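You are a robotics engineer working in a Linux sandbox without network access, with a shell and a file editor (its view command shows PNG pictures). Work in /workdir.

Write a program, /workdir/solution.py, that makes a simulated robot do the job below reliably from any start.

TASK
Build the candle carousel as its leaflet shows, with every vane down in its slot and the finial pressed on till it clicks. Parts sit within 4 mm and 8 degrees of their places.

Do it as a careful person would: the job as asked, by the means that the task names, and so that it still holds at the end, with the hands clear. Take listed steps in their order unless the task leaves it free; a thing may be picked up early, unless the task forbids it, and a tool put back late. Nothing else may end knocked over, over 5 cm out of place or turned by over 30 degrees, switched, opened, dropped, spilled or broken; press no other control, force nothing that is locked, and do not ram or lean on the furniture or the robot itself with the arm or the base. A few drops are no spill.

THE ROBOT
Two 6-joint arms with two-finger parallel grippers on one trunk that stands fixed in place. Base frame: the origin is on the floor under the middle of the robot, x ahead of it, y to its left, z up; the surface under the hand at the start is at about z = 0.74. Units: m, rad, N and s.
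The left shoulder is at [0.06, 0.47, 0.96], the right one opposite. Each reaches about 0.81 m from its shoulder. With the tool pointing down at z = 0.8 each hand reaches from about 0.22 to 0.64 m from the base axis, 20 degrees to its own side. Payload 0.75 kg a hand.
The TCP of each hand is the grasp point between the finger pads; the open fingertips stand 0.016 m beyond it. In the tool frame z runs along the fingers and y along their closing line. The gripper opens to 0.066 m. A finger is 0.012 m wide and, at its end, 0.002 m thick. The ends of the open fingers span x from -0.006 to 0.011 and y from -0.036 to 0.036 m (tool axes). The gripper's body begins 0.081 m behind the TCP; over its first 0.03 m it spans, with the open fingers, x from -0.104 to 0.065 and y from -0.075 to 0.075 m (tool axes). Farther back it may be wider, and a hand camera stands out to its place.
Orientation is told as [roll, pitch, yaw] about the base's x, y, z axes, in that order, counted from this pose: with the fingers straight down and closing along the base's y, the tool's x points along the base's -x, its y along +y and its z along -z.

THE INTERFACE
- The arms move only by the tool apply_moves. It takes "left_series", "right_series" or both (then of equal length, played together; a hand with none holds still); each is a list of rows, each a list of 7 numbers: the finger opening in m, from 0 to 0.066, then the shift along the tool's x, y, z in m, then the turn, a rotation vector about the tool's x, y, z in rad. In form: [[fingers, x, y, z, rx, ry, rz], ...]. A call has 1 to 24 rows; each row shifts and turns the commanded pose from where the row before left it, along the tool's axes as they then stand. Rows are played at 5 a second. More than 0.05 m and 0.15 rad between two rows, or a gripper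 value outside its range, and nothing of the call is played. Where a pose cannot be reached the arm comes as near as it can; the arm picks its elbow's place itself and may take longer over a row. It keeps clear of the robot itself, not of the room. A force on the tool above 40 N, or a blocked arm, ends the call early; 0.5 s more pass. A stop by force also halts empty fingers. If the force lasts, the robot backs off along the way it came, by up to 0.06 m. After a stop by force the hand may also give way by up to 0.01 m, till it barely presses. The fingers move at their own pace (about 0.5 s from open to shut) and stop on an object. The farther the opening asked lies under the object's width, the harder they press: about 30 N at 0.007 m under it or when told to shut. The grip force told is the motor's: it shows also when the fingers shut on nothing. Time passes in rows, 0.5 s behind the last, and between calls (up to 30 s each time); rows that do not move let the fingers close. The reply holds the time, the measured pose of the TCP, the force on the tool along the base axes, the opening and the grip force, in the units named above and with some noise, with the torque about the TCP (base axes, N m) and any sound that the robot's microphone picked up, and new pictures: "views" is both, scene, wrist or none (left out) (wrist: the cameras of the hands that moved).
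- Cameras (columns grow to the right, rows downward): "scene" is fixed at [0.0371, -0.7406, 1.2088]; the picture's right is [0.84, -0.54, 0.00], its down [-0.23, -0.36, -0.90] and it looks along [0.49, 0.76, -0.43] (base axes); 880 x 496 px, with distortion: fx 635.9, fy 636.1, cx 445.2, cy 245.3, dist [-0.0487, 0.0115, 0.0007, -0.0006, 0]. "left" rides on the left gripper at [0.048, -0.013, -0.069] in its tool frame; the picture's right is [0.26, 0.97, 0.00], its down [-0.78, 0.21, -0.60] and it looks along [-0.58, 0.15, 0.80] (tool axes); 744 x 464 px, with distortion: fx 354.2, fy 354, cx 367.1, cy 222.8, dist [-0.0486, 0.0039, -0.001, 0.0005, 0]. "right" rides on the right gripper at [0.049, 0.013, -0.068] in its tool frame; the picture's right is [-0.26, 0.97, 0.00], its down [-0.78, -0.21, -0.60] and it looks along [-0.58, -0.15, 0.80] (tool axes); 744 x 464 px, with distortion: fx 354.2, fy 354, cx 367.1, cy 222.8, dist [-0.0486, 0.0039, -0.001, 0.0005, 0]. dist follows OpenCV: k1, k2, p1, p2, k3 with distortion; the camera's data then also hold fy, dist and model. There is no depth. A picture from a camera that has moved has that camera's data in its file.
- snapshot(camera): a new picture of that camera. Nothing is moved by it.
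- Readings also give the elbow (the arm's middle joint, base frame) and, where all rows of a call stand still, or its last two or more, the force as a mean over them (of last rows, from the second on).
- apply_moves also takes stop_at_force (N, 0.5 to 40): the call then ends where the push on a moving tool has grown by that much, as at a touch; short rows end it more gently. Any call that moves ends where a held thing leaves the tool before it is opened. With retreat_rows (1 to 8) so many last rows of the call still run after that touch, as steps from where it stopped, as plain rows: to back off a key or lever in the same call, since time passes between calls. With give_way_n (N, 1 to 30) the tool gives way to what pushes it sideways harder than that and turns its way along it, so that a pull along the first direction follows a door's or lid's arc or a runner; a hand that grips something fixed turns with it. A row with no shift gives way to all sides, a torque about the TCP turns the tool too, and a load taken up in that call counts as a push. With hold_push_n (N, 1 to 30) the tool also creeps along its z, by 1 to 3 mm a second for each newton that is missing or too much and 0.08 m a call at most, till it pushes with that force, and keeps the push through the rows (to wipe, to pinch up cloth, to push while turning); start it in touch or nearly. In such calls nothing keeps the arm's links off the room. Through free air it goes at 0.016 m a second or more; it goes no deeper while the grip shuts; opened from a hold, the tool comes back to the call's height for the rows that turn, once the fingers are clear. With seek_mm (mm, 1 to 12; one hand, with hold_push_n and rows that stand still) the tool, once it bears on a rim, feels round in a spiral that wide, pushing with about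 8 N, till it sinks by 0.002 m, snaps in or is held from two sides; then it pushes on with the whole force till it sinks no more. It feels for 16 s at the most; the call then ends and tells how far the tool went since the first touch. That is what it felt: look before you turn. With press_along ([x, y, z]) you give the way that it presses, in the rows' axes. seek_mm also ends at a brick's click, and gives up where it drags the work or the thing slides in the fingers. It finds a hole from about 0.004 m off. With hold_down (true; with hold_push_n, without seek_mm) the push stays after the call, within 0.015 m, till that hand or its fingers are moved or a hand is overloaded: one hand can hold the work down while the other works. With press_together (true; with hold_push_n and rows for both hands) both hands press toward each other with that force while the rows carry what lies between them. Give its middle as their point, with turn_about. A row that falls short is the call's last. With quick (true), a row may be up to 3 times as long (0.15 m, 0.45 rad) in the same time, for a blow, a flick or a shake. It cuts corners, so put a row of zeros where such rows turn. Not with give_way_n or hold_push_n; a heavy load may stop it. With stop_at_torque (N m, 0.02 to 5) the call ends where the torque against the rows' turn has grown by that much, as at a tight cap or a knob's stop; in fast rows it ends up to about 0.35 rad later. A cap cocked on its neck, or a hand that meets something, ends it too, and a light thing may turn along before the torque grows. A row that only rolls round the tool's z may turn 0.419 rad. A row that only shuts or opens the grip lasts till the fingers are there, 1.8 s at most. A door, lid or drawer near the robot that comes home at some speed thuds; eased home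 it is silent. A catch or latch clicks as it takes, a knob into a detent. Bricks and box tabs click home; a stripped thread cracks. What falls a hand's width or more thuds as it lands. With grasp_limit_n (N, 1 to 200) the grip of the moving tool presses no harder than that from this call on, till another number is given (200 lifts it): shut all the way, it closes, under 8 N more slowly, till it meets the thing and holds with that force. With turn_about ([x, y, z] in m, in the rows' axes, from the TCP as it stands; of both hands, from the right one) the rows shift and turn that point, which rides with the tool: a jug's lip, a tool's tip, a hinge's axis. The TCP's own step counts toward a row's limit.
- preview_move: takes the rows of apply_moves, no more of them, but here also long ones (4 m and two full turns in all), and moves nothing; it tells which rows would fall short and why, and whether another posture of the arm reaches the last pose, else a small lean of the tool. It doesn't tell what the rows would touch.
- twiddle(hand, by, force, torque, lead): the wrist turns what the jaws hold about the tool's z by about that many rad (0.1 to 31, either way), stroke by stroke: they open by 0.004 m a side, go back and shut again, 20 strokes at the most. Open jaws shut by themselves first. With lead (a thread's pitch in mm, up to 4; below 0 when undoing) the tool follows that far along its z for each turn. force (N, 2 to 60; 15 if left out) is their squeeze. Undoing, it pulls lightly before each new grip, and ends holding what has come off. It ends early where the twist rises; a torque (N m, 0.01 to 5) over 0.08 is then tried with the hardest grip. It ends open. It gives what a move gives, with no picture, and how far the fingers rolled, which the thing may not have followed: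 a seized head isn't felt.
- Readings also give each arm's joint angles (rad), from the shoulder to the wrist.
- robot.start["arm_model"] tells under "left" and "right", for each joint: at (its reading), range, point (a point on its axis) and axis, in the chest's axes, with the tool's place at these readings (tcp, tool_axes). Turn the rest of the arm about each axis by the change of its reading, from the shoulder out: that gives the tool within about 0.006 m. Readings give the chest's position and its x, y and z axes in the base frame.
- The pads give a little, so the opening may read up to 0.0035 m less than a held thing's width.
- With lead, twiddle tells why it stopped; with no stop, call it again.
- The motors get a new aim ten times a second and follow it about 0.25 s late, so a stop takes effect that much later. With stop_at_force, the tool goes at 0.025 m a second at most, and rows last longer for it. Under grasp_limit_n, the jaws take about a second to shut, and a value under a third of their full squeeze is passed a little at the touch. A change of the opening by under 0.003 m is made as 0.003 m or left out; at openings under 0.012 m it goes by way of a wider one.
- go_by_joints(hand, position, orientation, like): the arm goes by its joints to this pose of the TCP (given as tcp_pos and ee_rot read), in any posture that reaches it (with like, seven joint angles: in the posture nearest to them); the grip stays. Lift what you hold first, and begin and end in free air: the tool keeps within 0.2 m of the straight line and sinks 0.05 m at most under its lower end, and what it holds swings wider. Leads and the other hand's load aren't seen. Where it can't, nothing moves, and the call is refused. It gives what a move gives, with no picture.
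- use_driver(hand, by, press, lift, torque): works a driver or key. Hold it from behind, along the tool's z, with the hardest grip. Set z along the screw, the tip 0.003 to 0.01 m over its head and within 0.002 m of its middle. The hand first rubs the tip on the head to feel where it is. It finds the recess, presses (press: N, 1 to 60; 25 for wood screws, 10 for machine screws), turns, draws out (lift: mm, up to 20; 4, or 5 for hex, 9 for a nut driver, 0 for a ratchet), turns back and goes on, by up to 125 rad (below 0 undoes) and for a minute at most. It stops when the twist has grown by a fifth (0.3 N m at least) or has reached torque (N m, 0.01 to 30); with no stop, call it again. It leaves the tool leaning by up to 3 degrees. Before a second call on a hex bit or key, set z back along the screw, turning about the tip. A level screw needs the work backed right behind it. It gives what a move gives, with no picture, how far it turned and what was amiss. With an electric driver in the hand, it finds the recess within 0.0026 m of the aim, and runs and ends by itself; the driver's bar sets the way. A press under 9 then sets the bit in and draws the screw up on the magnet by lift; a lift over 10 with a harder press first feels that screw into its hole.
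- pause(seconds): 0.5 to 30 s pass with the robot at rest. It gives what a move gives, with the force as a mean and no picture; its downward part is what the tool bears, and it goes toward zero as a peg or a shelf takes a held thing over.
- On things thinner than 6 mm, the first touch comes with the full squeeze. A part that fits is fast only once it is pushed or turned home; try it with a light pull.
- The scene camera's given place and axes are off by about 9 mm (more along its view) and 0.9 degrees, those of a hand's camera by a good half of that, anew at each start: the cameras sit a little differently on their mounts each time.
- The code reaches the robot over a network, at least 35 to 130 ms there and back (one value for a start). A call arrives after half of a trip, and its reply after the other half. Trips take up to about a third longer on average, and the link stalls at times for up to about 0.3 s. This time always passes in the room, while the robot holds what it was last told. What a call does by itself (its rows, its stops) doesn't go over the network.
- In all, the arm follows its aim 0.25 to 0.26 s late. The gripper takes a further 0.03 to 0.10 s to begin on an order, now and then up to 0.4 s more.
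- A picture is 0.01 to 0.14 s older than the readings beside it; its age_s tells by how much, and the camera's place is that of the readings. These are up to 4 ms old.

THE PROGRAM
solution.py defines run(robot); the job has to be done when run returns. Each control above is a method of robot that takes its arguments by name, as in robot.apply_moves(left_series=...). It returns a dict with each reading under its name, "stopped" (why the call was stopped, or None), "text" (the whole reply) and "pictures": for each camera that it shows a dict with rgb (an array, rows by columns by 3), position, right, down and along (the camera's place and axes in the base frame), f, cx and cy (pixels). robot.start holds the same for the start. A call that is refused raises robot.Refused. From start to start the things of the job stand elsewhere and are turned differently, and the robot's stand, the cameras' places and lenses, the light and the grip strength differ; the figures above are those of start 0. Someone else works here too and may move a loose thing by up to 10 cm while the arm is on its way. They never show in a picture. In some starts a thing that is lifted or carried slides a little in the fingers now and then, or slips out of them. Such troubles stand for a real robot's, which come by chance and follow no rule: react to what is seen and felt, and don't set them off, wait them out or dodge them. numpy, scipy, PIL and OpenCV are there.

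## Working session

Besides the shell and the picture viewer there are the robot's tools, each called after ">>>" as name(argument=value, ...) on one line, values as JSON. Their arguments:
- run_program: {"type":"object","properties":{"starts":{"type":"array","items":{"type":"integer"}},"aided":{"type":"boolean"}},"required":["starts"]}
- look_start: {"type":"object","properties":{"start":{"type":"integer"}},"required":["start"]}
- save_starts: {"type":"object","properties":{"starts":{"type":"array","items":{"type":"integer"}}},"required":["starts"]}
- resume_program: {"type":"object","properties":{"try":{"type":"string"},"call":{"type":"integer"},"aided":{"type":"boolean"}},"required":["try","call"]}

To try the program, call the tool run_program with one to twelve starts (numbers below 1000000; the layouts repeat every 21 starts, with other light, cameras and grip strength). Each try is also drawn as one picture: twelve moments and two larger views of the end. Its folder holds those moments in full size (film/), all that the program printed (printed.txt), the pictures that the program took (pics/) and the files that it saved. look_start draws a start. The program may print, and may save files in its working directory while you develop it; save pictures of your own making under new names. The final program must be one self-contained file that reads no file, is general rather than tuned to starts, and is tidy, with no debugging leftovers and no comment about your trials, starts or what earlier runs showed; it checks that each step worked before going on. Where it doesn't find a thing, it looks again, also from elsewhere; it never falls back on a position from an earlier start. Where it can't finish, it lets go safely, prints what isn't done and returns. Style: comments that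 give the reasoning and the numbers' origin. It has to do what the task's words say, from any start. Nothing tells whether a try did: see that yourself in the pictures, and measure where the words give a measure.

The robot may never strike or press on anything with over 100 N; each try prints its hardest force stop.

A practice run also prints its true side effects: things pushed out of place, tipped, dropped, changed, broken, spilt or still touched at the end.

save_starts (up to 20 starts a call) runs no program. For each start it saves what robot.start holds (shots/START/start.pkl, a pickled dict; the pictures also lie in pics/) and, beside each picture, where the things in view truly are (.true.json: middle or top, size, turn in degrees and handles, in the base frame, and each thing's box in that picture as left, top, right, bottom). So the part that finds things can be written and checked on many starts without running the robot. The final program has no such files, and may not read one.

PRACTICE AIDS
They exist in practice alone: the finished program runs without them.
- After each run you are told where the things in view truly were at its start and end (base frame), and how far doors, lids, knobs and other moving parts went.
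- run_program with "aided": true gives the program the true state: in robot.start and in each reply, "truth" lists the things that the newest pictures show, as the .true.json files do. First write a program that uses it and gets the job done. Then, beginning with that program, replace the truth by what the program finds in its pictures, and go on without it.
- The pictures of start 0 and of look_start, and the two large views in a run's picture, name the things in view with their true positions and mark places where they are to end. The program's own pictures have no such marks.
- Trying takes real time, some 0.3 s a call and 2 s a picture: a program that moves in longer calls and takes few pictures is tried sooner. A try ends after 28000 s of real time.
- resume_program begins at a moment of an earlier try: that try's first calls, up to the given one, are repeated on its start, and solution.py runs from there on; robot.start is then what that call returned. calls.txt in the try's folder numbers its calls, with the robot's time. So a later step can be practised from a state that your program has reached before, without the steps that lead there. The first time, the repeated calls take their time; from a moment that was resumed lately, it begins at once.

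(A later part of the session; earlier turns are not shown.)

```bash
cd /workdir && cat src/70_room.py src/85_watch.py
```

```text
# ---------------------------------------------------------------------------------------------
# Keeping clear of things
# ---------------------------------------------------------------------------------------------

NEVER = 1e3      # the cost of what cannot be done
ROOMY = .016     # clearances are not worked out beyond this
HOME = {hand: np.array([0, -.39, 1.75, 0, 1.3, 0]) for hand in HANDS}


class Solids:
    """The convex pieces of placed shapes, given as (shape, pose)."""

    def __init__(self, placed):
        self.placed = list(placed)
        self.planes = np.vstack([shape.planes @ inv(T) for shape, T in self.placed]).astype(np.float32)
        bounds = np.array([(P.min(0), P.max(0)) for shape, T in self.placed for P in (apply(T, h) for h in shape.hulls)])
        self.low, self.high = np.float32(bounds[:, 0]), np.float32(bounds[:, 1])

    def gap(self, shape, T, most=ROOMY):
        """How far a shape in each of the poses T stays from these solids."""
        if len(T) > 250:
            return np.concatenate([self.gap(shape, T[k:k + 250], most) for k in range(0, len(T), 250)])
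        points, centres, radii = shape.bunches
        gaps, centres, reach = np.full(len(T), most), np.float32(apply(T, centres)), np.float32(radii[:, None] + most)
        low, high = centres - reach, centres + reach
        # Boxes round all poses, then round each pose and each bunch, sort out what is far away.
        k = np.nonzero(((self.low < high.max((0, 1), initial=-9)) & (self.high > low.min((0, 1), initial=9))).all(1))[0]
        i, j = np.nonzero(((self.low[k] < high.max(1)[:, None]) & (self.high[k] > low.min(1)[:, None])).all(2))
        j, b = np.nonzero(((self.low[k := k[j], None] < high[i]) & (self.high[k, None] > low[i])).all(2))
        i, planes = i[j], self.planes[k[j]]
        near = ((planes[..., :3] @ centres[i, b, :, None])[..., 0] + planes[..., 3]).max(1) < reach[b, 0]
        i, b, planes = i[near], b[near], planes[near] @ np.float32(T[i[near]])
        np.minimum.at(gaps, i, (planes[..., :3] @ np.float32(points[b]).transpose(0, 2, 1) + planes[..., 3:]).max(1).min(1))
        return gaps

    def least_gap(self, parts):
        """The least gap of several shapes, given as (shape, poses, margin), for each set of poses."""
        gaps = np.full(len(parts[0][1]), ROOMY)
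        for shape, T, margin in parts:
            alive = gaps > -1 * MM
            gaps[alive] = np.minimum(gaps[alive], self.gap(shape, T[alive], ROOMY + margin) - margin)
        return gaps


def gripper_parts(T, opening):
    """The margins make up for the spacing of the feelers, and for what the model leaves out."""
    return [(finger, F, 0.) for finger, F in finger_poses(T, opening)] + [(PALM, T, 5 * MM)]


def arm_parts(hand, q, opening, load=None):
    frames = link_frames(hand, q)
    return (gripper_parts(frames[-1], opening) + [(link, frames[k], 12 * MM) for k, link in LINKS.items()]
            + ([(load.shape, frames[-1] @ load.T, 0.)] if load else []))


def awkwardness(arm, q):
    """The cost of postures. They keep some way from the joints' ends, from a stretched elbow and
    a straight wrist (where rows are ambiguous), and from folding the bracket onto the forearm."""
    read = q - arm.offsets
    spare = np.minimum(read - JOINT_LOW, JOINT_HIGH - read) - (.04, .02, .04, .08, .05, .08)
    fold = 2 - .35 * np.maximum(-np.cos(q[..., 5]), 0) - read[..., 4]
    slack = np.stack([spare.min(-1), read[..., 2] - .38, read[..., 4] - .16, fold], -1)
    cost = (np.maximum(1 - slack / (.12, .35, .3, .15), 0) ** 2).sum(-1) + .03 * (q[..., 3] ** 2 + q[..., 5] ** 2)
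    return np.where(slack.min(-1) > 0, cost, NEVER)


def tightness(gap, least=.8 * MM):
    """The cost of a small clearance."""
    return np.where(gap > least, 2.5 * np.maximum(1 - gap / (7 * MM), 0) ** 2, NEVER)


def travel(a, b):
    """About how far the hand goes between postures, from each joint's usual lever."""
    return norm((b - a) * (.5, .55, .45, .2, .22, .13))


def find_way(arm, start, goal, solids, opening, load, caution):
    """Postures that lead clear of the solids, and their clearances (a lazy roadmap); None if none do."""
    hand = arm.hand

    def gaps(q):
        return solids.least_gap(arm_parts(hand, q, opening, load))

    # Near a tight end the way may be as tight, but it has to open out from there.
    ends = np.array([start, goal])
    end_gaps = np.minimum(gaps(ends), ROOMY) - 1.5 * MM

    def wanted(q):
        return np.minimum((end_gaps + .12 * caution * travel(q[:, None], ends)).min(1), .004 + .008 * caution)

    def leg(a, b):
        q = np.linspace(a, b, int(travel(a, b) / .008) + 2)[1:]
        gap = gaps(q)
        return (q, gap) if (gap >= wanted(q)).all() else None

    legs = {(0, 1): leg(start, goal)}
    if legs[0, 1]:
        return legs[0, 1]
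    nodes = ends
    for count in (120, 400):
        along = np.clip(DICE.uniform(-.4, 1.4, (count, 1)), 0, 1)
        T = forward(hand, start + along * (goal - start) + DICE.normal(size=(count, 6)) * DICE.random((count, 1)) ** 2
                    * (.25, .1, .1, .6, .4, .6))
        # Ways mostly open upwards, towards the shoulder, or back along the fingers.
        back, up, out = DICE.random((3, count, 1)) ** 1.5
        away = back * unit(SHOULDER[hand] - T[:, :3, 3]) * (.15, .15, 0) + .22 * up * EZ - .08 * out * T[:, :3, 2]
        q = np.vstack([HOME[hand], inverse(hand, shift(away) @ T)])
        q = q[awkwardness(arm, q) < NEVER]
        if load and count < 400:
            # A load had best not be carried back beyond the table's edge, where it could fall to the floor.
            q = q[forward(hand, q)[:, 0, 3] > min(.36, *forward(hand, ends)[:, 0, 3])]
        nodes = np.vstack([nodes, q[gaps(q) >= wanted(q)]])
        lengths = travel(nodes[:, None], nodes) + .04
        for (a, b), found in legs.items():
            lengths[a, b] *= bool(found)
        for _ in range(count):
            before, chain = csgraph.dijkstra(lengths, indices=0, return_predecessors=True)[1], [1]
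            while chain[0] > 0:
                chain.insert(0, before[chain[0]])
            if chain[0] < 0:
                break
            for a, b in zip(chain, chain[1:]):
                if (a, b) not in legs:
                    legs[a, b] = leg(nodes[a], nodes[b])
                if not legs[a, b]:
                    lengths[a, b] = 0
                    break
            else:
                return [np.concatenate(column) for column in zip(*[legs[ab] for ab in zip(chain, chain[1:])])]
    return None


def paced(start, q, gaps):
    """One posture for each row: slow at the ends, at corners (which the lag cuts) and where it is tight."""
    q, gaps = np.vstack([start, q]), np.r_[gaps[0], gaps]
    steps = np.maximum(travel(q[:-1], q[1:]), 1e-9)
    way, s = np.diff(q, axis=0) / steps[:, None], np.r_[0, np.cumsum(steps)]
    bend = np.r_[2, travel(way[:-1], way[1:]), 2]
    speed = np.minimum(np.clip(2.6 * gaps, .006, .042), .004 + .006 / (bend + .1))
    speed[1:] = np.minimum(speed[1:], .13 / np.maximum(norm(way[:, 3:]) + abs(way[:, :3]).sum(1) / 2, 1e-6))
    speed = np.sqrt((speed ** 2 + 2 * .008 * abs(s[:, None] - s)).min(1))
    rows = np.r_[0, np.cumsum(2 * steps / (speed[:-1] + speed[1:]))]
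    at = np.linspace(0, rows[-1], int(rows[-1]) + 2)[1:]
    return np.stack([np.interp(at, rows, column) for column in q.T], 1)
# ---------------------------------------------------------------------------------------------
# Keeping track of the room
# ---------------------------------------------------------------------------------------------

# Postures of the left arm that show the table from many sides with every joint at varied angles,
# which the calibration needs; the hand stays 0.2 m above the table. The right arm mirrors them.
SURVEY = np.array([
    [-.92, -.09, 1.85, .46, 1.55, 1.01], [.3, .07, 1.84, -.74, 1.56, .5], [-.29, .08, 1.67, .13, 1.08, 2.19],
    [-.41, .46, 1.01, -.18, 1.57, 2.26], [-.8, .47, 1.21, .7, 1.21, 2.07], [-.78, .31, 1.3, -.08, 1.36, 2.62],
    [.09, .09, 1.82, -.76, 1.06, -1.62], [-.81, -.49, 2.4, .64, .59, -2.2], [-.9, .09, 1.66, .05, .87, -1.07]])
# In these orders the arms are never in each other's way.
SURVEYS = {'left': SURVEY, 'right': SURVEY[[0, 8, 4, 7, 6, 2, 5, 3, 1]] * (-1, 1, 1, -1, 1, -1)}
# The part of the table that the arms can work on, a little above its top.
GROUND = np.stack(grid(np.linspace(.2, .78, 20), np.linspace(-.52, .52, 35), [TABLE + .02]), -1)


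def upright(T):
    return pose(swing(T[:3, 2], EZ) @ T[:3, :3], T[:3, 3])


def lay_to_rest(body):
    """Put right what pictures leave open: no part stands on its tip, and what nearly stands, stands."""
    name, up = body.kind.name, body.T[2, 2]
    if name == 'beam' and abs(body.T[2, 0]) > .8:
        return
    if name == 'beam':
        body.T = body.T @ turned(5, 1, 180 * (up < 0))[0]
    elif up < -.9 and not body.kind.fold:
        body.T = body.T @ body.kind.likes[1]
    if body.T[2, 2] > np.cos((20 if name == 'beam' and abs(body.T[2, 1]) < .03 else 9) * DEG) and name != 'vane':
        middle = shift(body.shape.middle)
        body.T = upright(body.T @ middle) @ inv(middle)


def support_spread(support):
    """The base is fixed; platter and hub spin freely and rock a little on their pins."""
    rock, spin = (.008, .01) if support.kind.fixed else (.015, .08)
    return np.array([1.5 * MM, 1.5 * MM, 1.5 * MM, rock, rock, spin])


class Watch:
    """The rig, and what it knows of the things around it."""

    def __init__(self, robot):
        self.rig, self.things, self.around, self.doubtful = Rig(robot), [], [], []
        self.arms, self.mounted, self.lost, self.base, self.mat = self.rig.arms, {}, [], None, None

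    def load(self, hand):
        return next((body for body in self.things if body.hand == hand), None)

    def all_of(self, name):
        return [body for body in self.things if body.kind.name == name]

    def loose(self, name):
        return [body for body in self.all_of(name) if body not in self.mounted]

    def solids(self, without=None, arms=(), wary=True):
        """Everything that stands in the room, and the given arms with what they hold."""
        placed = [(body.shape, body.pose(self.rig.stances))
                  for body in self.things + self.lost + self.around + wary * self.doubtful
                  if body is not without and body.hand in (None, *arms)]
        for hand in arms:
            placed += [part[:2] for part in arm_parts(hand, self.rig.joints(hand), self.arms[hand].stance.opening)]
        return Solids(placed)

    def go(self, hand, goal, insist=True):
        """Take an arm to a posture, round whatever is in its way; tells whether there was a way."""
        start, arm = self.rig.joints(hand), self.arms[hand]
        if travel(start, goal) < 3 * MM:
            return True
        for caution in (1, .6, .35, .15) if insist else (1,):
            way = find_way(arm, start, goal, self.solids(arms=[OTHER[hand]]), arm.stance.opening, self.load(hand), caution)
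            if way:
                with suppress(*[Trouble] * (not insist)):
                    self.rig.follow({hand: paced(start, *way)})
                    return True
        if insist:
            raise Trouble('there is no clear way for the %s arm' % hand)
        return False

    def go_home(self, hand):
        if travel(self.rig.joints(hand), HOME[hand]) > .03:
            self.go(hand, HOME[hand])

    def vantage(self, hand, P, distance, seen_from=(), coming=()):
        """A posture from which a hand's camera sees most of the points P, from a new side; it
        leaves room for the shapes that are `coming`. None if there is no such posture."""
        arm, n, point = self.arms[hand], 6000, P.mean(0)
        azimuth, rise = DICE.uniform(-np.pi, np.pi, n), DICE.uniform(15, 80, n) * DEG
        far = distance * DICE.uniform(.9, 1.9, n)
        # The points are put a little above the picture's middle, clear of the camera's own fingers.
        eyes = (shift(point) @ turn(2, azimuth) @ turn(1, rise + np.pi / 2) @ shift(-np.outer(far, EZ))
                @ turn(2, DICE.uniform(-np.pi, np.pi, n)) @ turn(0, -.15))
        q = inverse(hand, eyes @ inv(self.rig.calibration.eyes[hand]))
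        costs = awkwardness(arm, q) + 2 * far / distance + .7 * travel(q, self.rig.joints(hand))
        for eye in seen_from:
            apart = angle_between(eyes[:, :3, 3] - point, eye - point)
            costs += 4 * (1 - np.sin(apart)) ** 2 / len(seen_from) ** .5
        solids = Solids(self.solids(arms=[OTHER[hand]]).placed + list(coming))
        order = np.argsort(costs)[:min(250, (costs < NEVER).sum())]
        order = order[solids.least_gap(arm_parts(hand, q[order], arm.stance.opening, self.load(hand))) >= ROOMY][:30]
        screens = [(shape, T, 0.) for shape, T in solids.placed[:len(solids.placed) - len(coming)]]
        for k in order:
            costs[k] += 6 * (1 - unhidden(P, eyes[k, :3, 3], screens).mean())
        return q[order[costs[order].argmin()]] if len(order) else None

    def survey(self):
        """Look round with both arms, calibrate them and find the kit."""
        rig = self.rig
        views = [rig.view(hand, rig.robot.start['pictures'][hand]) for hand in HANDS]
        for k in range(len(SURVEY) + 1):
            ends = {hand: (rig.joints(hand), np.vstack([SURVEYS[hand], HOME[hand]])[k]) for hand in HANDS}
            count = int(max(max(travel(a, b) / .033, abs(b - a).sum() / .12) for a, b in ends.values())) + 4
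            along = .5 - .5 * np.cos(np.linspace(0, np.pi, count + 1)[1:, None])
            rig.follow({hand: a + (b - a) * along for hand, (a, b) in ends.items()})
            views += rig.look(*HANDS * (k < len(SURVEY)))
        rig.calibration.adjust(views, feature_tracks(views))
        rig.note(rig.reply)
        self.detect(views, GROUND, .62)
        if not self.all_of('base'):
            raise Trouble('the base is not to be seen')
        self.base = self.all_of('base')[0]
        self.base.T = pose(turn(2, wrap(heading(self.base.T[:3, 0]), np.pi)), self.base.T[:3, 3])
        self.mounted[self.base], self.mat = None, find_mat(views, self.base)
        self.around, self.doubtful = surroundings(*self.mat, rig.calibration.cloud)
        self.search(views, sum(kind.count for kind in KINDS.values()))
        # The posts come on pegs, which stay behind.
        self.around += [block((-.005, .005), (-.005, .005), (0, .016), post.T) for post in self.all_of('post') if post.T[2, 2] > .99]

    def missing(self):
        return [name for name, kind in KINDS.items() if len(self.all_of(name)) < kind.count]

    def detect(self, views, P, least):
        """Add what is missing of the kit, as far as the views show it over the points P."""
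        volume = Volume(views, (*P.min(0)[:2] - .03, TABLE - .009), (*P.max(0)[:2] + .03, .9),
                        [body for body in self.things if body.hand is None], self.mat)
        for name in self.missing():
            kind, standing = KINDS[name], [body for body in self.things if body.hand is None]
            tapers = np.array([body.T[:3, 3] for body in self.loose('taper')])
            if name == 'taper rack' and len(tapers) == 4 and self.all_of('base'):
                # It is much hidden, but lies along the tapers that stand in it.
                along = np.linalg.svd(tapers - tapers.mean(0))[2][0]
                T = pose(turn(2, heading(along) + np.pi / 2), np.r_[tapers.mean(0)[:2], self.all_of('base')[0].T[2, 3]])
                found = [refine(views, kind, [T], standing, 2 * MM)]
                volume.explain(found[0])
            else:
                found = find(volume, views, kind, kind.count - len(self.all_of(name)), standing, least)
            for body in found:
                lay_to_rest(body)
            self.things += found

    def forget(self, body):
        """A part is not where it was thought to be. Till it is found, the arms keep clear of that place."""
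        self.lost.append(Body(body.shape, body.pose(self.rig.stances)))
        self.things.remove(body)
        self.mounted.pop(body, None)
        for rider in [rider for rider, support in self.mounted.items() if support is body]:
            self.forget(rider)

    def look_round(self, P, views, times=3):
        """Add to the views till they show nearly all of the points P so many times, from near."""
        def shown(view):
            eye = view.T[:3, 3]
            screens = view.grippers() + [(body.shape, body.pose(view.stances), 0.) for body in self.things if not body.hand]
            return view.contains(view.project(P), 20) & (norm(P - eye) < .38) & unhidden(P, eye, screens)

        near, lack = norm(P[:, None] - P) < .1, np.full(len(P), float(times)) - sum(map(shown, views))
        while (need := near @ np.maximum(lack, 0)).max() > .3 * near.sum(1).max():
            patch = near[need.argmax()]
            middle = P[patch].mean(0)
            eyes = [view.T[:3, 3] for view in best_views(views, P[patch], times)]
            # What no camera gets to see is given up after a few tries.
            lack[patch] -= .5
            for hand in sorted(HANDS, key=lambda hand: norm(SHOULDER[hand] - middle) + .3 * bool(self.load(hand))):
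                q = self.vantage(hand, P[patch], .19, eyes)
                if q is not None and self.go(hand, q, insist=False):
                    views += self.rig.look(hand)
                    lack -= shown(views[-1]) * np.where(patch, .5, 1)
                    break

    def search(self, views, count):
        """Look till so many things are known: where some were lost, then farther and farther round."""
        for radius, times, least in ((.13, 4, .7), (.26, 3, .68), (99, 0, .7), (99, 4, .58)):
            away = norm(GROUND[:, None, :2] - np.reshape([body.middle[:2] for body in self.lost], (-1, 2))).min(1, initial=9)
            P = GROUND[away < radius]
            if len(P) and len(self.things) < count and self.missing():
                self.look_round(P, views, times)
                self.recheck(views)
                self.detect(views, GROUND[away < radius + .06], least)
        self.lost = []

    def look_closer(self, parts):
        views = []
        for part in parts:
            self.look_round(apply(part.T, part.kind.marks), views)
        self.recheck(views)

    def recheck(self, views):
        """Put right the loose parts that the views show, and forget those that are not there."""
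        for body in [body for body in self.things if not (body in self.mounted or body.hand or body.kind.fixed)]:
            seen = refine(views, body.kind, [body.T], [other for other in self.things if other is not body], 2.5 * MM)
            if seen.points > 80 and seen.match > .62:
                body.T = seen.T
                lay_to_rest(body)
            elif seen.points > 120 and seen.match < .45:
                self.forget(body)

    def measure(self, views, spreads, hand, reach=8):
        """Fit bodies for the use of one arm as it stands; what is mounted on them moves along."""
        before = {body: body.T for body in spreads}
        # The platter spins freely, and its trees show better than it does how far it has turned.
        riders = [(tree, body) for tree, body in self.mounted.items()
                  if tree.kind.name == 'tree' and body in spreads and tree not in spreads]
        poses = fit(views, spreads, self.things, reach, self.arms[hand].stance, riders)
        for body, T in before.items():
            if not body.kind.fold:
                # A round part's turn about its axis means nothing, and must not make a hand turn.
                body.T = pose(swing(T[:3, 2], body.T[:3, 2]) @ T[:3, :3], body.T[:3, 3])
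            self.move_riders(body, body.T @ inv(T), spreads)
        return poses

    def relocate(self, support, views, hand):
        """Find the platter or the hub again when it may have spun farther than one fit follows."""
        riders = [rider for rider, below in self.mounted.items() if below is support and rider.kind.name != 'hub']
        others, start = [body for body in self.things if body not in riders], support.T

        def fitted(angle):
            self.place(support, start @ turn(2, angle))
            self.measure(views, {support: 2 * support_spread(support)}, hand, 12)
            return np.mean([body.merit for body in [support] + riders * (support.kind.name == 'platter')]), support.T

        def shown(T):
            vanes = [Body(rider.shape, T @ inv(support.T) @ rider.T) for rider in riders]
            fit(views, {vane: KINDS['vane'].spread(1 * MM) for vane in vanes}, others, 6, self.arms[hand].stance)
            share = sum(vane.match * vane.points for vane in vanes) / (sum(vane.points for vane in vanes) + 80)
            return share - .04 * norm(between(start, T)[3:])

        if support.match < .75:
            self.place(support, max(map(fitted, np.arange(0, 360 / support.kind.fold, 15) * DEG), key=lambda fit: fit[0])[1])
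        # The hub's six sides look alike; the vanes in it tell them apart.
        if support.kind.name == 'hub' and riders:
            self.place(support, max(support.T @ support.kind.turns, key=shown))

    def place(self, body, T):
        self.move_riders(body, T @ inv(body.T))
        body.T = T

    def move_riders(self, body, move, but=()):
        for rider, support in self.mounted.items():
            if support is body and rider not in but:
                rider.T = move @ rider.T
                self.move_riders(rider, move, but)
```

```bash
cd /workdir && cat src/60_rig.py; cat dev/harness.py
```

```text
# ---------------------------------------------------------------------------------------------
# Driving the soft arms
# ---------------------------------------------------------------------------------------------

OPEN = .066
JOINT_SIGNS = {'left': np.array([-1, 1, 1, -1, 1, -1]), 'right': np.ones(6)}


def read_joints(reply, hand):
    """The joint angles; the TCP's place, which is read more finely, sharpens them."""
    q = np.delete(reply[hand + '_joint angles'], 2) * JOINT_SIGNS[hand]
    T, told, J = forward(hand, q), read_pose(reply, hand), jacobian(hand, q)
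    weighted = J.T / np.array([.1 * MM] * 3 + [.0012] * 3) ** 2
    return q + np.linalg.solve(weighted @ J + np.eye(6) / .0005 ** 2,
                               weighted @ np.r_[told[:3, 3] - T[:3, 3], rotvec(told @ inv(T))])


def gravity_levers(hand, q):
    """Roughly the torque (kg m) with which the arm's own weight turns each joint."""
    frames = link_frames(hand, q)
    levers = np.zeros(6)
    for last, mass, place in ((1, .8, (.02, 0, .2)), (2, .8, (0, 0, .15)), (5, 1., (-.02, 0, .09))):
        centre = apply(frames[last], np.array(place))
        for j in range(last + 1):
            levers[j] -= mass * cross(frames[j][:3, JOINT_AXES[j]], centre - frames[j][:3, 3])[2]
    return levers


class Arm:
    """Book-keeping for one arm. Joint angles are as read; `aim` is what the motors were told.

    Friction holds each joint until its aim is some way ahead of it. That lead is the sag under
    the arm's weight plus or minus the play, and a joint lands off it by the scatter. The
    figures come from step responses; what they miss is learnt as the arm moves."""

    SAG = np.array([0, -.030, -.009, -.03, -.05, 0])
    PLAY = np.array([.003, .0106, .0055, .002, .0035, .004])
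    PLAY_BY_LOAD = np.array([0, .0105, 0, 0, 0, 0])
    SCATTER = np.array([.0009, .002, .0025, .003, .0025, .0035])
    STIFFNESS = np.array([43, 265, 227, 78, 37, 10.])   # N m for each radian of lead

    def __init__(self, hand, calibration):
        self.hand, self.calibration = hand, calibration
        self.grip, self.stance, self.gain = OPEN, None, np.ones(3)
        self.aim, self.command, self.aim_known = None, None, False
        self.learnt = {1: np.zeros(6), -1: np.zeros(6)}

    @property
    def offsets(self):
        return self.calibration.offsets[self.hand]

    def lead(self, q, way=0):
        """How far ahead the aim must be to move each joint up (1), down (-1) or hold it (0)."""
        load = gravity_levers(self.hand, q)
        return (self.SAG * load + way * (self.PLAY + self.PLAY_BY_LOAD * abs(load))
                + (1 + way) / 2 * self.learnt[1] + (1 - way) / 2 * self.learnt[-1])

    def learn(self, end, ways):
        """Correct the leads by how a move has ended. A free move ends within 6 mm and 17 mrad; beyond
        that the arm has met something, or the robot has cut rows short, and the aim is in doubt."""
        miss = between(forward(self.hand, end), forward(self.hand, self.stance.q))
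        self.aim_known &= bool(norm(miss[:3]) < 6 * MM and norm(miss[3:]) < .017)
        for way, learnt in self.learnt.items() if self.aim_known else ():
            learnt[:] = np.clip(learnt + (ways == way) * .2 * np.clip(end - self.stance.q, -.005, .005), -.008, .008)

    def take_aim(self, aim, known):
        self.aim, self.command, self.aim_known = aim, forward(self.hand, aim), known

    def rows(self, aims):
        """The rows that lead from the present aim through the given ones."""
        rows = []
        for aim in aims:
            step = between(self.command, forward(self.hand, aim))
            parts = int(max(norm(step[:3]) / .045, norm(step[3:]) / .135)) + 1
            for T in forward(self.hand, np.linspace(self.aim, aim, parts + 1)[1:]):
                # Rows are rounded on their way. Each makes up for the last, or the errors would add up.
                step = between(self.command, T)
                step = np.r_[step[:3].round(4), step[3:].round(3)]
                rows.append([float(self.grip)] + step.tolist())
                self.command = self.command @ twist(step)
            self.aim = np.array(aim)
        return rows

    def aims(self, path):
        """Aims that make the joints run along a path, and the way that each has gone last."""
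        aims, way, turned_at = [], np.zeros(6), self.stance.q
        for q, ahead in zip(path, np.vstack([path[1:], path[-1:]])):
            # A joint is driven once it has a noticeable way to go, here or in the next row.
            driven = abs(ahead - turned_at) > .0004
            way = np.where(driven, np.sign(ahead - turned_at), way)
            turned_at = np.where(driven, q, turned_at)
            aims.append(np.where(way, q + self.lead(q, way), self.aim))
        return aims, way

    def smoothed(self, aims, way):
        """The robot renews its motors' aims only once they are 1 mm or 9 mrad off, and then with a
        jerk. Short steps keep the jerks small, and a quiver of the last joint keeps them coming."""
        steps = np.vstack([np.linspace(a, b, int(abs(b - a).max() / .004) + 2)[1:] for a, b in zip([self.aim] + aims, aims)])
        steps[:-1, 5] += .012 * way * (-1) ** np.arange(len(steps) - 1, 0, -1)
        return steps


class Trouble(Exception):
    """Something didn't go as planned; the step is taken up again from what is seen then."""


class Rig:
    """Both arms and their cameras, in the calibrated frame."""

    def __init__(self, robot):
        self.robot, self.calibration, self.snaps = robot, Calibration(), 0
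        self.arms = {hand: Arm(hand, self.calibration) for hand in HANDS}
        self.note(robot.start)
        for arm in self.arms.values():
            arm.take_aim(arm.stance.q + arm.lead(arm.stance.q), False)

    def listen(self, reply):
        self.snaps += any(word in str(reply.get('heard')) for word in ('snap', 'click'))
        return reply

    def note(self, reply):
        self.reply = self.listen(reply)
        for hand, arm in self.arms.items():
            q = read_joints(reply, hand)
            arm.stance = Stance(hand, q, reply[hand + '_opening'], self.calibration.tool(hand, q))

    @property
    def stances(self):
        return {hand: arm.stance for hand, arm in self.arms.items()}

    def tool(self, hand):
        return self.arms[hand].stance.T

    def joints(self, hand):
        return self.arms[hand].stance.q + self.calibration.offsets[hand]

    def fix_aim(self, hand):
        """Rows only change the aim; where it isn't known, this sets it to hold the arm as it is."""
        arm = self.arms[hand]
        if not arm.aim_known:
            aim = arm.stance.q + arm.lead(arm.stance.q)
            T = forward(hand, aim)
            angles = Rotation.from_matrix((T @ POINTING_DOWN)[:3, :3]).as_euler('xyz')
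            try:
                self.note(self.robot.go_by_joints(hand=hand, position=T[:3, 3].tolist(), orientation=angles.tolist(),
                                                  like=list(self.reply[hand + '_joint angles'])))
                arm.take_aim(aim, not self.reply['stopped'])
            except self.robot.Refused:
                pass

    def play(self, aims, **options):
        """Send aims to one hand or both; it is a trouble if they don't run to their end."""
        rows = {hand: self.arms[hand].rows(aims[hand]) for hand in aims}
        count = max(map(len, rows.values()))
        rows = {h: r + [[float(self.arms[h].grip)] + [0.] * 6] * (count - len(r)) for h, r in rows.items()}
        for k in range(0, count, 24):
            try:
                self.note(self.robot.apply_moves(**{h + '_series': r[k:k + 24] for h, r in rows.items()}, **options))
                fault = self.reply['stopped'] or next(
                    (line for line in self.reply['text'].splitlines() if 'short' in line or 'reach' in line), None)
            except self.robot.Refused as refusal:
                fault = 'a move was refused (%s)' % refusal
            if fault:
                # The robot then goes on from where it has got to.
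                for hand in rows:
                    self.arms[hand].take_aim(self.arms[hand].stance.q, False)
                raise Trouble(fault)

    def follow(self, paths, learn=True, fine=False):
        """Run along paths of true joint angles; then take the lead off, or the joints creep on."""
        aims, ways, ends = {}, {}, {}
        for hand, path in paths.items():
            self.fix_aim(hand)
            arm, path = self.arms[hand], path - self.calibration.offsets[hand]
            (aims[hand], ways[hand]), ends[hand] = arm.aims(path), path[-1]
            aims[hand] += [aims[hand][-1], np.where(ways[hand], path[-1] + arm.lead(path[-1]), arm.aim)]
            if fine:
                aims[hand] = arm.smoothed(aims[hand], ways[hand][5] or 1)
        self.play(aims)
        for hand in paths if learn else ():
            self.arms[hand].learn(ends[hand], ways[hand])

    def straight(self, hand, goal, step, **options):
        """Move the tool along a straight line, in steps that shorten towards its end."""
        start = self.tool(hand)
        way = between(start, goal)
        count = max(norm(way[:3]), .15 * norm(way[3:])) / step
        path = inverse(hand, blend(start, goal, np.sin(np.linspace(0, np.pi / 2, int(1.5 * count) + 3)[1:])))
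        if abs(np.diff(np.vstack([self.joints(hand), path]), axis=0)).max() > .7:
            raise Trouble('the arm cannot follow a straight line here')
        self.follow({hand: path}, **options)

    def arc(self, hand, point):
        """How a point on the tool moves for each radian of the shoulder."""
        return jacobian(hand, self.joints(hand), apply(self.tool(hand), point))[:3, 1]

    def settle(self, hand, goal, point, within, tries, height=1., lever=.012):
        """Correct the last millimetres till a point on the tool is at its place; gives what is left.

        Each correction drives only those joints that gain more than their own scatter costs.
        Errors along the shoulder's arc count by the factor `height`, turns by `lever`."""
        arm, errors = self.arms[hand], [np.inf] * 3
        for attempt in range(tries + 1):
            T, arc = self.tool(hand), unit(self.arc(hand, point))
            scale = np.diag([1, 1, 1, lever, lever, lever])
            scale[:3, :3] -= (1 - height) * np.outer(arc, arc)
            error = scale @ np.r_[apply(goal, point) - apply(T, point), rotvec(goal @ inv(T))]
            errors.append(norm(error))
            # A large error that three corrections haven't lessened means that something is in the way.
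            if errors[-1] < within or attempt == tries or min(errors[-3:]) > max(2.5 * MM, .7 * errors[-4]):
                return errors[-1]
            J = scale @ jacobian(hand, self.joints(hand), apply(T, point))
            chosen = np.array(list(itertools.product((0, 1), repeat=6)))[1:]
            Jc = J * chosen[:, None]
            steps = np.linalg.solve(Jc.transpose(0, 2, 1) @ Jc + 1e-4 * np.eye(6), (error @ Jc)[..., None])[..., 0]
            costs = norm(error - steps @ J.T) ** 2 + .7 * (norm(Jc * arm.SCATTER) ** 2).sum(1)
            self.follow({hand: self.joints(hand) + np.outer((.5, 1), steps[costs.argmin()])}, fine=True)

    def sink(self, hand, point, depth, **options):
        """Lower a point on the tool by the shoulder alone, so that no other joint's scatter comes in."""
        fractions = np.linspace(0, 1, int(abs(depth) / (1.5 * MM)) + 3)[1:]
        turns = np.outer(fractions, np.eye(6)[1] * -depth / self.arc(hand, point)[2])
        self.follow({hand: self.joints(hand) + turns}, fine=True, **options)

    def press(self, hand, goal, point, force):
        """Push a point on the tool straight down. An aim that simply lay below it would push the soft
        arm sideways too; so each joint is given the lead that makes its own share of the force."""
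        self.fix_aim(hand)
        arm, q = self.arms[hand], inverse(hand, goal)
        J = jacobian(hand, q, apply(goal, point))
        way = -np.sign(np.linalg.inv(J)[:, 2]) * (force > 0)
        aim = q - arm.offsets + arm.lead(q, way) - force * J[2] / arm.STIFFNESS
        self.play({hand: list(np.linspace(arm.aim, aim, 8)[1:]) + [aim] * 3})

    def fingers(self, hand, opening, **options):
        arm = self.arms[hand]
        arm.grip = float(np.clip(opening, 0, OPEN))
        self.play({hand: [arm.aim] * 2}, **options)
        return arm.stance.opening

    def look(self, *hands):
        return [self.view(hand, self.listen(self.robot.snapshot(camera=hand))['pictures'][hand]) for hand in hands]

    def view(self, hand, picture):
        view = View(picture, hand, self.stances, self.calibration.eyes, self.arms[hand].gain)
        self.arms[hand].gain = view.gain
        return view
"""Development wrapper: logs, checkpoints, stored views."""
import os;os.environ['OMP_NUM_THREADS']=os.environ['OPENBLAS_NUM_THREADS']='1'
import sys,time,pickle,traceback,glob,io
sys.path.insert(0,'/workdir/dev')
import sol
from sol import *
np.set_printoptions(precision=1,suppress=True,linewidth=220)
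KNOWN={('kind',n):k for n,k in KINDS.items()};KNOWN.update({('shape',n):k.shape for n,k in KINDS.items()})
IDS={id(v):k for k,v in KNOWN.items()}
class Rec:
    def __init__(s,robot,n=0): s._r=robot;s.start=robot.start;s.Refused=robot.Refused;s.n=n;s.t=robot.start.get('t',0);s.truth=None
    def __getattr__(s,k):
        def f(**kw):
            s.n+=1;r=getattr(s._r,k)(**kw);s.t=r.get('t',s.t)
            if r.get('truth'): s.truth=r['truth']
            t=r.get('text','');x=[l for l in t.splitlines() if any(w in l.lower() for w in('sound','heard','click','thud','short','left the tool'))]
            if r.get('stopped') or x: log('   !',k,r.get('stopped'),x)
            return r
        return f
class P(pickle.Pickler):
    def persistent_id(s,o): return ('robot',) if isinstance(o,Rec) else IDS.get(id(o))
def dump(o,f):
    with open(f,'wb') as h: P(h).dump(o)
def undump(f,robot=None):
    class U(pickle.Unpickler):
        def persistent_load(s,k): return robot if k==('robot',) else KNOWN[k]
    return U(open(f,'rb')).load()
def _gs(s):
    d={k:v for k,v in s.__dict__.items() if k!='smooth'};d['rgb']=cv2.imencode('.png',d['rgb'])[1];return d
def _ss(s,d):
    s.__dict__.update(d)
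    if s.rgb.ndim<3: s.rgb=cv2.imdecode(s.rgb,1)
View.__getstate__=_gs;View.__setstate__=_ss
R=None;LOG=None
def log(*a,show=False):
    global LOG
    if LOG is None: LOG=open('log.txt','w')
    print('%4d %4.0f'%(R.n,R.t) if R else '',*a,file=LOG,flush=True)
    if show: print('%d %.0f'%(R.n,R.t),*a,flush=True)
def mm(x): return np.r_[x[:3]*1e3,x[3:]/DEG]
def wrapm(cls,name):
    def deco(f):
        orig=getattr(cls,name);setattr(cls,name,lambda self,*a,**k:f(orig,self,*a,**k))
    return deco
STATE={'m':0}
@wrapm(Watch,'measure')
def _(orig,s,views,spreads,hand,*a,**k):
    b0={b:b.T for b in spreads};STATE['m']+=1;nm='m_%04d.pkl'%R.n
    P_=orig(s,views,spreads,hand,*a,**k)
    o=' '.join('%s %.2f/%d %s'%(b.kind.name,b.match,b.points,mm(between(T,b.T))) for b,T in b0.items())
    if len(b0)>1:
        X=[b.pose(s.rig.stances) for b in b0];o=o[:0]+' '.join('%s %.2f/%d d%.1f'%(b.kind.name,b.match,b.points,norm(between(T,b.T)[:3])*1e3) for b,T in b0.items())+' rel %s'%mm(between(X[1],X[0]))
    st=[mm(between(x.T,T))[:3] for x,T in P_.items() if isinstance(x,Stance) and x is not s.arms[hand].stance]
    log('   fit',hand[0],len(views),o,*st)
    dump((views,list(spreads),s.things,{x:T for x,T in P_.items() if isinstance(x,Stance)},b0,spreads),nm);return P_
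@wrapm(Rig,'settle')
def _(orig,s,hand,goal,point,*a,**k):
    n=R.n;r=orig(s,hand,goal,point,*a,**k);log('   settle',hand[0],R.n-n,'%.2f'%(r*1e3),(apply(s.tool(hand),point)-apply(goal,point))*1e3);return r
@wrapm(Rig,'sink')
def _(orig,s,hand,point,depth,**k):
    p=apply(s.tool(hand),point);orig(s,hand,point,depth,**k);log('   sink %.1f'%(depth*1e3),(apply(s.tool(hand),point)-p)*1e3,'F',np.array(s.reply[hand+'_ft_force']))
@wrapm(Rig,'straight')
def _(orig,s,hand,goal,*a,**k):
    orig(s,hand,goal,*a,**k);log('   straight',hand[0],(s.tool(hand)-goal)[:3,3]*1e3,'F',np.array(s.reply[hand+'_ft_force']),'o %.1f'%(s.reply[hand+'_opening']*1e3))
@wrapm(Rig,'fingers')
def _(orig,s,hand,o,**k):
    r=orig(s,hand,o,**k);log('   fingers',hand[0],'%.1f->%.1f'%(o*1e3,r*1e3),s.reply[hand+'_grasp_force']);return r
@wrapm(Hands,'pick')
def _(orig,s,part,hand,grip,T):
    log(' pick',part.kind.name,hand,part.T[:3,3]*1e3,'up',part.T[2,:3],'w %.1f cost %.1f tilt %.0f skew %.0f'%(grip.width[0]*1e3,grip.cost[0],np.arccos(-T[2,2])/DEG,norm(between(grip.G[0],grip.open_at[0])[3:])/DEG),'at',apply(grip.G[0],PADS)*1e3);return orig(s,part,hand,grip,T)
@wrapm(Hands,'hand_over')
def _(orig,s,part,T,held,taken):
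    checkpoint(s);log(' handover',part.hand,T[:3,3]*1e3,'w %.1f'%(taken.width[0]*1e3),'at',apply(taken.G[0],PADS)*1e3);return orig(s,part,T,held,taken)
@wrapm(Mounting,'run')
def _(orig,s):
    checkpoint(s.job);log(' mount',s.part.kind.name,s.hand,s.seat[:3,3]*1e3,'tilt %.0f'%(np.arccos(-s.tool_at(0)[2,2])/DEG));return orig(s)
@wrapm(Job,'confirm')
def _(orig,s,step,part,*a):
    seats=s.free_seats(step);r=orig(s,step,part,*a);T=inv(s.support(step).T)@part.T;log(' mounted' if r else ' NOT mounted',part.kind.name,mm(between(step.nearest(seats,T),T)),'%.2f'%part.match);return r
@wrapm(Job,'recover')
def _(orig,s,t):
    log(traceback.format_exc(limit=-3).replace('/workdir/dev/','')[-420:] if 0 else '',' TROUBLE',t,[f.name for f in traceback.extract_tb(t.__traceback__) if f.name not in('_','<lambda>')][1:]);checkpoint(s,'tr');STATE['t']=STATE.get('t',0)+1
    if STATE['t']>STATE.get('most',99): raise RuntimeError('enough')
    import contextlib
    with contextlib.redirect_stdout(io.StringIO()): return orig(s,t)
@wrapm(Hands,'put_down')
def _(orig,s,part):
    log(' put down',part.kind.name,part.hand);return orig(s,part)
@wrapm(Watch,'forget')
def _(orig,s,b):
    orig(s,b);log(' forget',b.kind.name,s.lost[-1].middle*1e3)
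@wrapm(Job,'bring')
def _(orig,s,*a):
    checkpoint(s);return orig(s,*a)
@wrapm(Watch,'detect')
def _(orig,s,views,P_,least):
    dump((views,s.things,P_,least),'d_%04d.pkl'%R.n);n=len(s.things);orig(s,views,P_,least);log(' detect',len(views),' '.join('%s %.2f'%(b.kind.name[:4],b.match)+(' %s up %.2f'%(b.T[:3,3]*1e3,b.T[2,2]) if n else '') for b in s.things[n:]),'missing',s.missing())
@wrapm(Rig,'press')
def _(orig,s,hand,goal,point,F):
    orig(s,hand,goal,point,F);log('   press',F,'F',np.array(s.reply[hand+'_ft_force']),(s.tool(hand)-goal)[:3,3]*1e3,'snaps',s.snaps)
@wrapm(Job,'inspect')
def _(orig,s):
    checkpoint(s);log(' inspect');return orig(s)
Rig.snaps=0
MOVES=[]
@wrapm(Rig,'follow')
def _(orig,s,paths,**k):
    pre={h:(s.arms[h].stance.q.copy(),s.arms[h].aim.copy(),{w:v.copy() for w,v in s.arms[h].learnt.items()},s.arms[h].aims(p-s.arms[h].offsets)) for h,p in paths.items()}
    orig(s,paths,**k)
    for h,p in paths.items():
        a=s.arms[h];q0,a0,L,(aims,way)=pre[h]
        MOVES.append(dict(n=R.n,h=h,q0=q0,a0=a0,L=L,aims=np.array(aims),way=way,path=p-a.offsets,q=a.stance.q,aim=a.aim,learn=k.get('learn',True),grip=a.grip))
def checkpoint(job,name='ck'):
    rp=job.rig.reply;job.rig.reply={k:v for k,v in rp.items() if k!='pictures' and k not in HANDS and k!='scene'};dump(job,name+'_%04d.pkl'%R.n);job.rig.reply=rp
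def start(robot):
    """-> job, resumed"""
    global R
    if robot.start.get('t',0)>1:
        run,n=open('/workdir/resume.txt').read().split();R=Rec(robot,int(n));job=undump('/workdir/runs/%s/ck_%04d.pkl'%(run,int(n)),R)
        log('resume; tcp diff',[(np.array(robot.start[h+'_tcp_pos'])-job.rig.reply[h+'_tcp_pos'])*1e3 for h in HANDS] if 'left_tcp_pos' in robot.start else '-');return job,True
    R=Rec(robot);return Job(R),False
def guarded(f):
    t=time.process_time()
    try: f()
    except Exception as e: log(traceback.format_exc(limit=-4));log('FAILED',repr(e),show=True)
    pickle.dump(MOVES,open('moves.pkl','wb'));log('cpu %.0f'%(time.process_time()-t),show=True)
```

```bash
cd /workdir && awk '$1>=655 && $1<=730' runs/024_start16/log.txt | cut -c1-230; ls runs/024_start16 | grep -v '^m_' | head -80 | tr '\n' ' '; sed -n '690,716p' runs/024_start16/calls.txt | cut -c1-200
```

```text
 656 1501    fit r 1 hub 0.95/149 [-1.6  1.   0.4  0.3  0.2 -0. ]
 656 1501    fit r 1 hub 0.95/149 [-0.  0. -0.  0. -0. -0.]
 658 1503    fit r 2 hub 0.93/379 [ 0.2 -0.3  0.1  0.   0.1  0. ] [ 0.3  0.2 -0.2]
 658 1503    fit r 1 hub 0.92/230 [ 0. -0.  0.  0.  0. -0.]
 659 1507    straight r [-0.1  0.3 -0.1] F [-2.3 -3.2  0. ] o 61.5
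 659 1507    settle r 0 0.35 [-0.1  0.3 -0.2]
 660 1508    fingers r 0.0->53.1 33.0
 661 1511    straight r [-1.   0.3 -1.4] F [ 1.1  0.3 -2.1] o 53.1
 662 1511    fit r 1 hub 0.92/223 [-0.3 -0.4  0.2  0.2 -0.1  0.1]
 662 1511  mount hub right [  0.   0. 147.] tilt 37
 667 1525    fit r 2 hub 0.21/324 d2.0 platter 0.81/247 d2.8 rel [ -1.4  -0.1 172.9   0.2   1.  147.4] [ 0.7  0.9 -1.1]
 667 1525    fit r 2 hub 0.76/342 d6.9 platter 0.93/204 d3.9 rel [ -1.4   2.3 165.   -3.3   2.2 147. ] [-0.2  2.9 -2.8]
 667 1525    fit r 2 hub 0.91/343 d0.0 platter 0.92/216 d2.8 rel [ -1.5  -0.5 164.6  -3.2   2.3 147.4] [ 1.3  1.9 -1.5]
 667 1525    fit r 2 hub 0.91/343 d0.0 platter 0.93/221 d0.4 rel [ -1.2  -0.6 164.7  -3.2   2.4 147.4] [ 1.1  2.  -1.2]
 675 1553    settle r 8 0.78 [-0.5 -0.4 -1.8]
 677 1553    fit r 2 hub 0.89/346 d0.0 platter 0.92/221 d0.4 rel [ -0.5   0.6 167.5  -1.7   0.9 148.8] [ 1.5  1.5 -1.7]
 685 1578    settle r 8 0.59 [ 0.1 -0.4  1.7]
 687 1578    fit r 2 hub 0.89/350 d0.0 platter 0.92/225 d0.5 rel [ -0.2   0.  171.4  -0.9   0.3 149.4] [ 1.7  1.9 -1.3]
 688 1584    sink 12.4 [ -0.7  -0.3 -13.6] F [-2.1 -2.8 -3. ]
 690 1584    fit r 2 hub 0.91/355 d0.0 platter 0.93/201 d1.0 rel [ -0.7   0.8 157.4  -0.3  -1.1 150. ] [ 1.7  1.5 -1.9]
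 691 1587    straight r [ 1.2 -0.3  1.2] F [9.6 9.7 1.9] o 52.8
 693 1587    fit r 2 hub 0.93/352 d0.0 platter 0.95/181 d0.7 rel [ -0.5   0.  146.4  -0.6   0.6 150.1] [ 1.2  1.2 -1.8]
 694 1588    fingers r 62.0->61.8 0.0
 695 1591    straight r [ 1.2 -1.4 -0.8] F [-4.8 -6.  -3.8] o 61.8
 697 1591    fit r 2 platter 0.93/183 [-0.5  0.1  0.7  0.  -0.3  0.2] [ 0.3  0.7 -0.3]
 697 1591    fit r 2 hub 0.95/404 d1.8 platter 0.93/185 d0.9 rel [ -0.5  -0.  145.9  -0.3   0.1 150.2] [ 1.1  1.7 -1.6]
 697 1591    fit r 2 hub 0.95/404 d0.0 platter 0.93/184 d0.1 rel [ -0.5   0.  145.9  -0.3   0.1 150.2] [ 1.2  1.7 -1.6]
 697 1591  mounted hub [ 0.4  0.2 -1.1  0.   0.2  0.2] 0.95
 697 1591  pick vane left [305.7 208.5 762.3] up [-0.  0.  1.] w 2.2 cost 2.5 tilt 45 skew 18 at [32.3  0.9 12.4]
 700 1604    fingers l 22.4->21.5 0.1
 703 1608    fit l 1 vane 1.00/110 [-1.6  0.3 -0.  -0.6 -0.  -0.6]
 703 1608    fit l 1 vane 0.99/111 [-0.  -0.   0.  -0.1  0.  -0. ]
 705 1611    fit l 2 vane 0.99/266 [ 0.3  0.3  1.2 -0.4  0.1  0.1] [-0.2 -0.2 -0.4]
 705 1611    fit l 1 vane 1.00/154 [-0. -0. -0. -0. -0.  0.]
 706 1614    straight l [-0.8 -0.4  1.1] F [-3.9  0.4 -1.4] o 21.5
 709 1619    settle l 3 0.77 [0.6 0.2 0.5]
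 710 1620    fingers l 0.0->2.7 32.8
 711 1624    straight l [-1.6  0.6 -8.5] F [  2.9  -6.  -16.2] o 2.5
 712 1624    fit l 1 vane 0.78/95 [ 0.6 -3.6 -0.9 -8.3 -1.8  2.4]
 712 1624  mount vane left [-8.5 14.7 22. ] tilt 55
 713 1630    ! apply_moves None ['heard: thud']
 716 1635    fit l 2 vane 0.17/194 d1.6 hub 0.04/357 d1.7 rel [-10.6  12.1  44.7   0.7   3.5 122.8] [ 0.4  0.1 -0.7]
 716 1635    fit l 2 vane 0.20/174 d0.4 hub 0.05/375 d0.5 rel [-14.   20.5  45.1  -4.7   5.8 122.7] [ 0.3  0.2 -2.6]
 716 1635    fit l 2 vane 0.33/207 d1.7 hub 0.06/372 d4.1 rel [-18.9  12.   49.5 -10.4  20.3  99.2] [-1.1 -2.5  0.2]
 716 1635    fit l 2 vane 0.37/186 d2.2 hub 0.06/381 d1.6 rel [-27.2  11.9  52.4 -12.7  20.4  93.4] [-0.4  0.3 -3.5]
 716 1635   TROUBLE the vane does not lie in the hand as expected ['bring', 'run', 'approach', 'look', 'track']
 716 1635  mount vane left [-8.5 14.7 22. ] tilt 66
 725 1668    fit l 2 vane 0.33/171 d1.3 hub 0.05/362 d0.3 rel [ -9.1  12.5  48.3  -3.7  -1.6 116.2] [-0.8  0.4  0.4]
 725 1668    fit l 2 vane 0.43/206 d1.1 hub 0.04/355 d1.1 rel [ -5.5   6.   48.3  -2.3  -2.8 112.9] [-1.  -0.7 -0.2]
 725 1668    fit l 2 vane 0.91/234 d0.1 hub 0.04/339 d2.6 rel [ -2.8  -4.7  48.7  -1.   -5.2 116.3] [-0.4 -1.3 -2.1]
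 725 1668    fit l 2 hub 0.05/345 [ 0.   2.  -1.4  0.5  1.6 -1.9] [ 0.3 -0.2 -4.1]
 725 1668    fit l 2 hub 0.03/348 [ 0.8  2.  -0.8  1.8  0.2 -3.1] [-0.1 -0.4 -2.6]
 725 1668    fit l 2 hub 0.05/360 [-0.1  0.1  1.9  1.9 -0.1  2.6] [0.4 0.4 0. ]
 725 1668    fit l 2 hub 0.06/356 [ 1.4  0.6  0.5  1.7 -1.8  0.6] [ 0.1 -0.8  0.4]
 725 1668    fit l 2 vane 0.89/235 d0.1 hub 0.06/352 d0.9 rel [-6.1 -0.6 48.1 -3.2 -1.1 70.8] [-0.7 -1.2 -1.2]
 725 1668   TROUBLE the hub is not to be seen clearly ['bring', 'run', 'approach', 'look']
 725 1668  handover left [403.9 -99.5 895.3] w 6.2 at [ 2.5  0.  11. ]
 729 1684    fingers r 66.0->65.8 0.2
calls.txt ck_0044.pkl ck_0058.pkl ck_0095.pkl ck_0111.pkl ck_0134.pkl ck_0139.pkl ck_0158.pkl ck_0161.pkl ck_0221.pkl ck_0226.pkl ck_0245.pkl ck_0257.pkl ck_0280.pkl ck_0293.pkl ck_0313.pkl ck_0324.pkl ck_0346.pkl ck_0359.pkl ck_0379.pkl ck_0395.pkl ck_0418.pkl ck_0458.pkl ck_0462.pkl ck_0473.pkl ck_0497.pkl ck_0517.pkl ck_0581.pkl ck_0594.pkl ck_0616.pkl ck_0628.pkl ck_0650.pkl ck_0662.pkl ck_0697.pkl ck_0712.pkl ck_0716.pkl ck_0725.pkl ck_0748.pkl ck_0775.pkl ck_0783.pkl ck_0785.pkl ck_0789.pkl ck_0794.pkl ck_0816.pkl ck_0821.pkl ck_0827.pkl ck_0849.pkl ck_0861.pkl ck_0866.pkl d_0044.pkl d_0158.pkl d_0179.pkl d_0221.pkl d_0245.pkl d_0849.pkl film film.png log.txt moves.pkl pics printed.txt solution.py tr_0139.pkl tr_0161.pkl tr_0226.pkl tr_0462.pkl tr_0716.pkl tr_0725.pkl tr_0783.pkl tr_0785.pkl tr_0789.pkl tr_0794.pkl tr_0821.pkl tr_0866.pkl tr_0873.pkl 690 1583.9 s snapshot
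691 1586.8 s apply_moves
692 1586.9 s snapshot
693 1587.0 s snapshot
694 1588.3 s apply_moves
695 1591.1 s apply_moves
696 1591.1 s snapshot
697 1591.2 s snapshot
698 1602.2 s apply_moves
699 1603.2 s apply_moves
700 1604.2 s apply_moves
701 1605.0 s go_by_joints
702 1608.2 s apply_moves
703 1608.3 s snapshot
704 1610.6 s apply_moves
705 1610.7 s snapshot
706 1614.0 s apply_moves
707 1616.2 s apply_moves
708 1618.0 s apply_moves
709 1619.3 s apply_moves
710 1620.5 s apply_moves
711 1623.7 s apply_moves
712 1623.8 s snapshot
713 1629.7 s apply_moves
714 1635.1 s apply_moves
715 1635.2 s snapshot
716 1635.3 s snapshot
```

```bash
cd /workdir && ls runs/024_start16/pics | awk -F_ '$1>=700 && $1<=730' | tr '\n' ' '; ls runs/024_start16/pics | head -5; ls runs/024_start16/pics | wc -l; cat dev/showm.py; cat runs/024_start16/printed.txt | tail -5
```

```text
700_left.json 700_left.png 702_right.json 702_right.png 703_left.json 703_left.png 706_right.json 706_right.png 707_left.json 707_left.png 713_right.json 713_right.png 715_right.json 715_right.png 720_right.json 720_right.png 724_right.json 724_right.png 725_left.json 725_left.png 000_left.json
000_left.png
000_right.json
000_right.png
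000_scene.json
596
from harness import *
from tools import overlay,sheet
def loadm(run,n): return undump('/workdir/runs/%s/m_%04d.pkl'%(run,n))
if __name__=='__main__':
    run=sys.argv[1];ims=[];lab=[];full='f' in sys.argv
    for n in [int(a) for a in sys.argv[2:] if a.isdigit()]:
        views,bodies,things,T,b0,sp=loadm(run,n)
        if len(bodies)>1:
            P=[b.pose(views[0].stances) for b in bodies];print(n,mm(between(P[1],P[0])))
        for v in views:
            b=bodies[0];c=v.project(apply(b.pose(v.stances),np.array([[0,0,0.]])))[0].astype(int);c=np.clip(c,(150,110),(594,354))
            ims.append(overlay(v,bodies,T,1 if full else 2.3,box=[0,0,744,464] if full else [c[0]-150,c[1]-110,c[0]+150,c[1]+110],gain=1.4));lab.append('%d %s'%(n,v.hand))
    sheet(ims,2,labels=lab)
873 2039 FAILED RuntimeError('enough')
873 2039 cpu 198
873 2039 mounted 12 troubles 13
```

```bash
cd /workdir && ./py dev/showm.py 024_start16 705 712 716 f
```

```text
716 [-27.16  11.94  52.42 -12.68  20.42  93.36]
```

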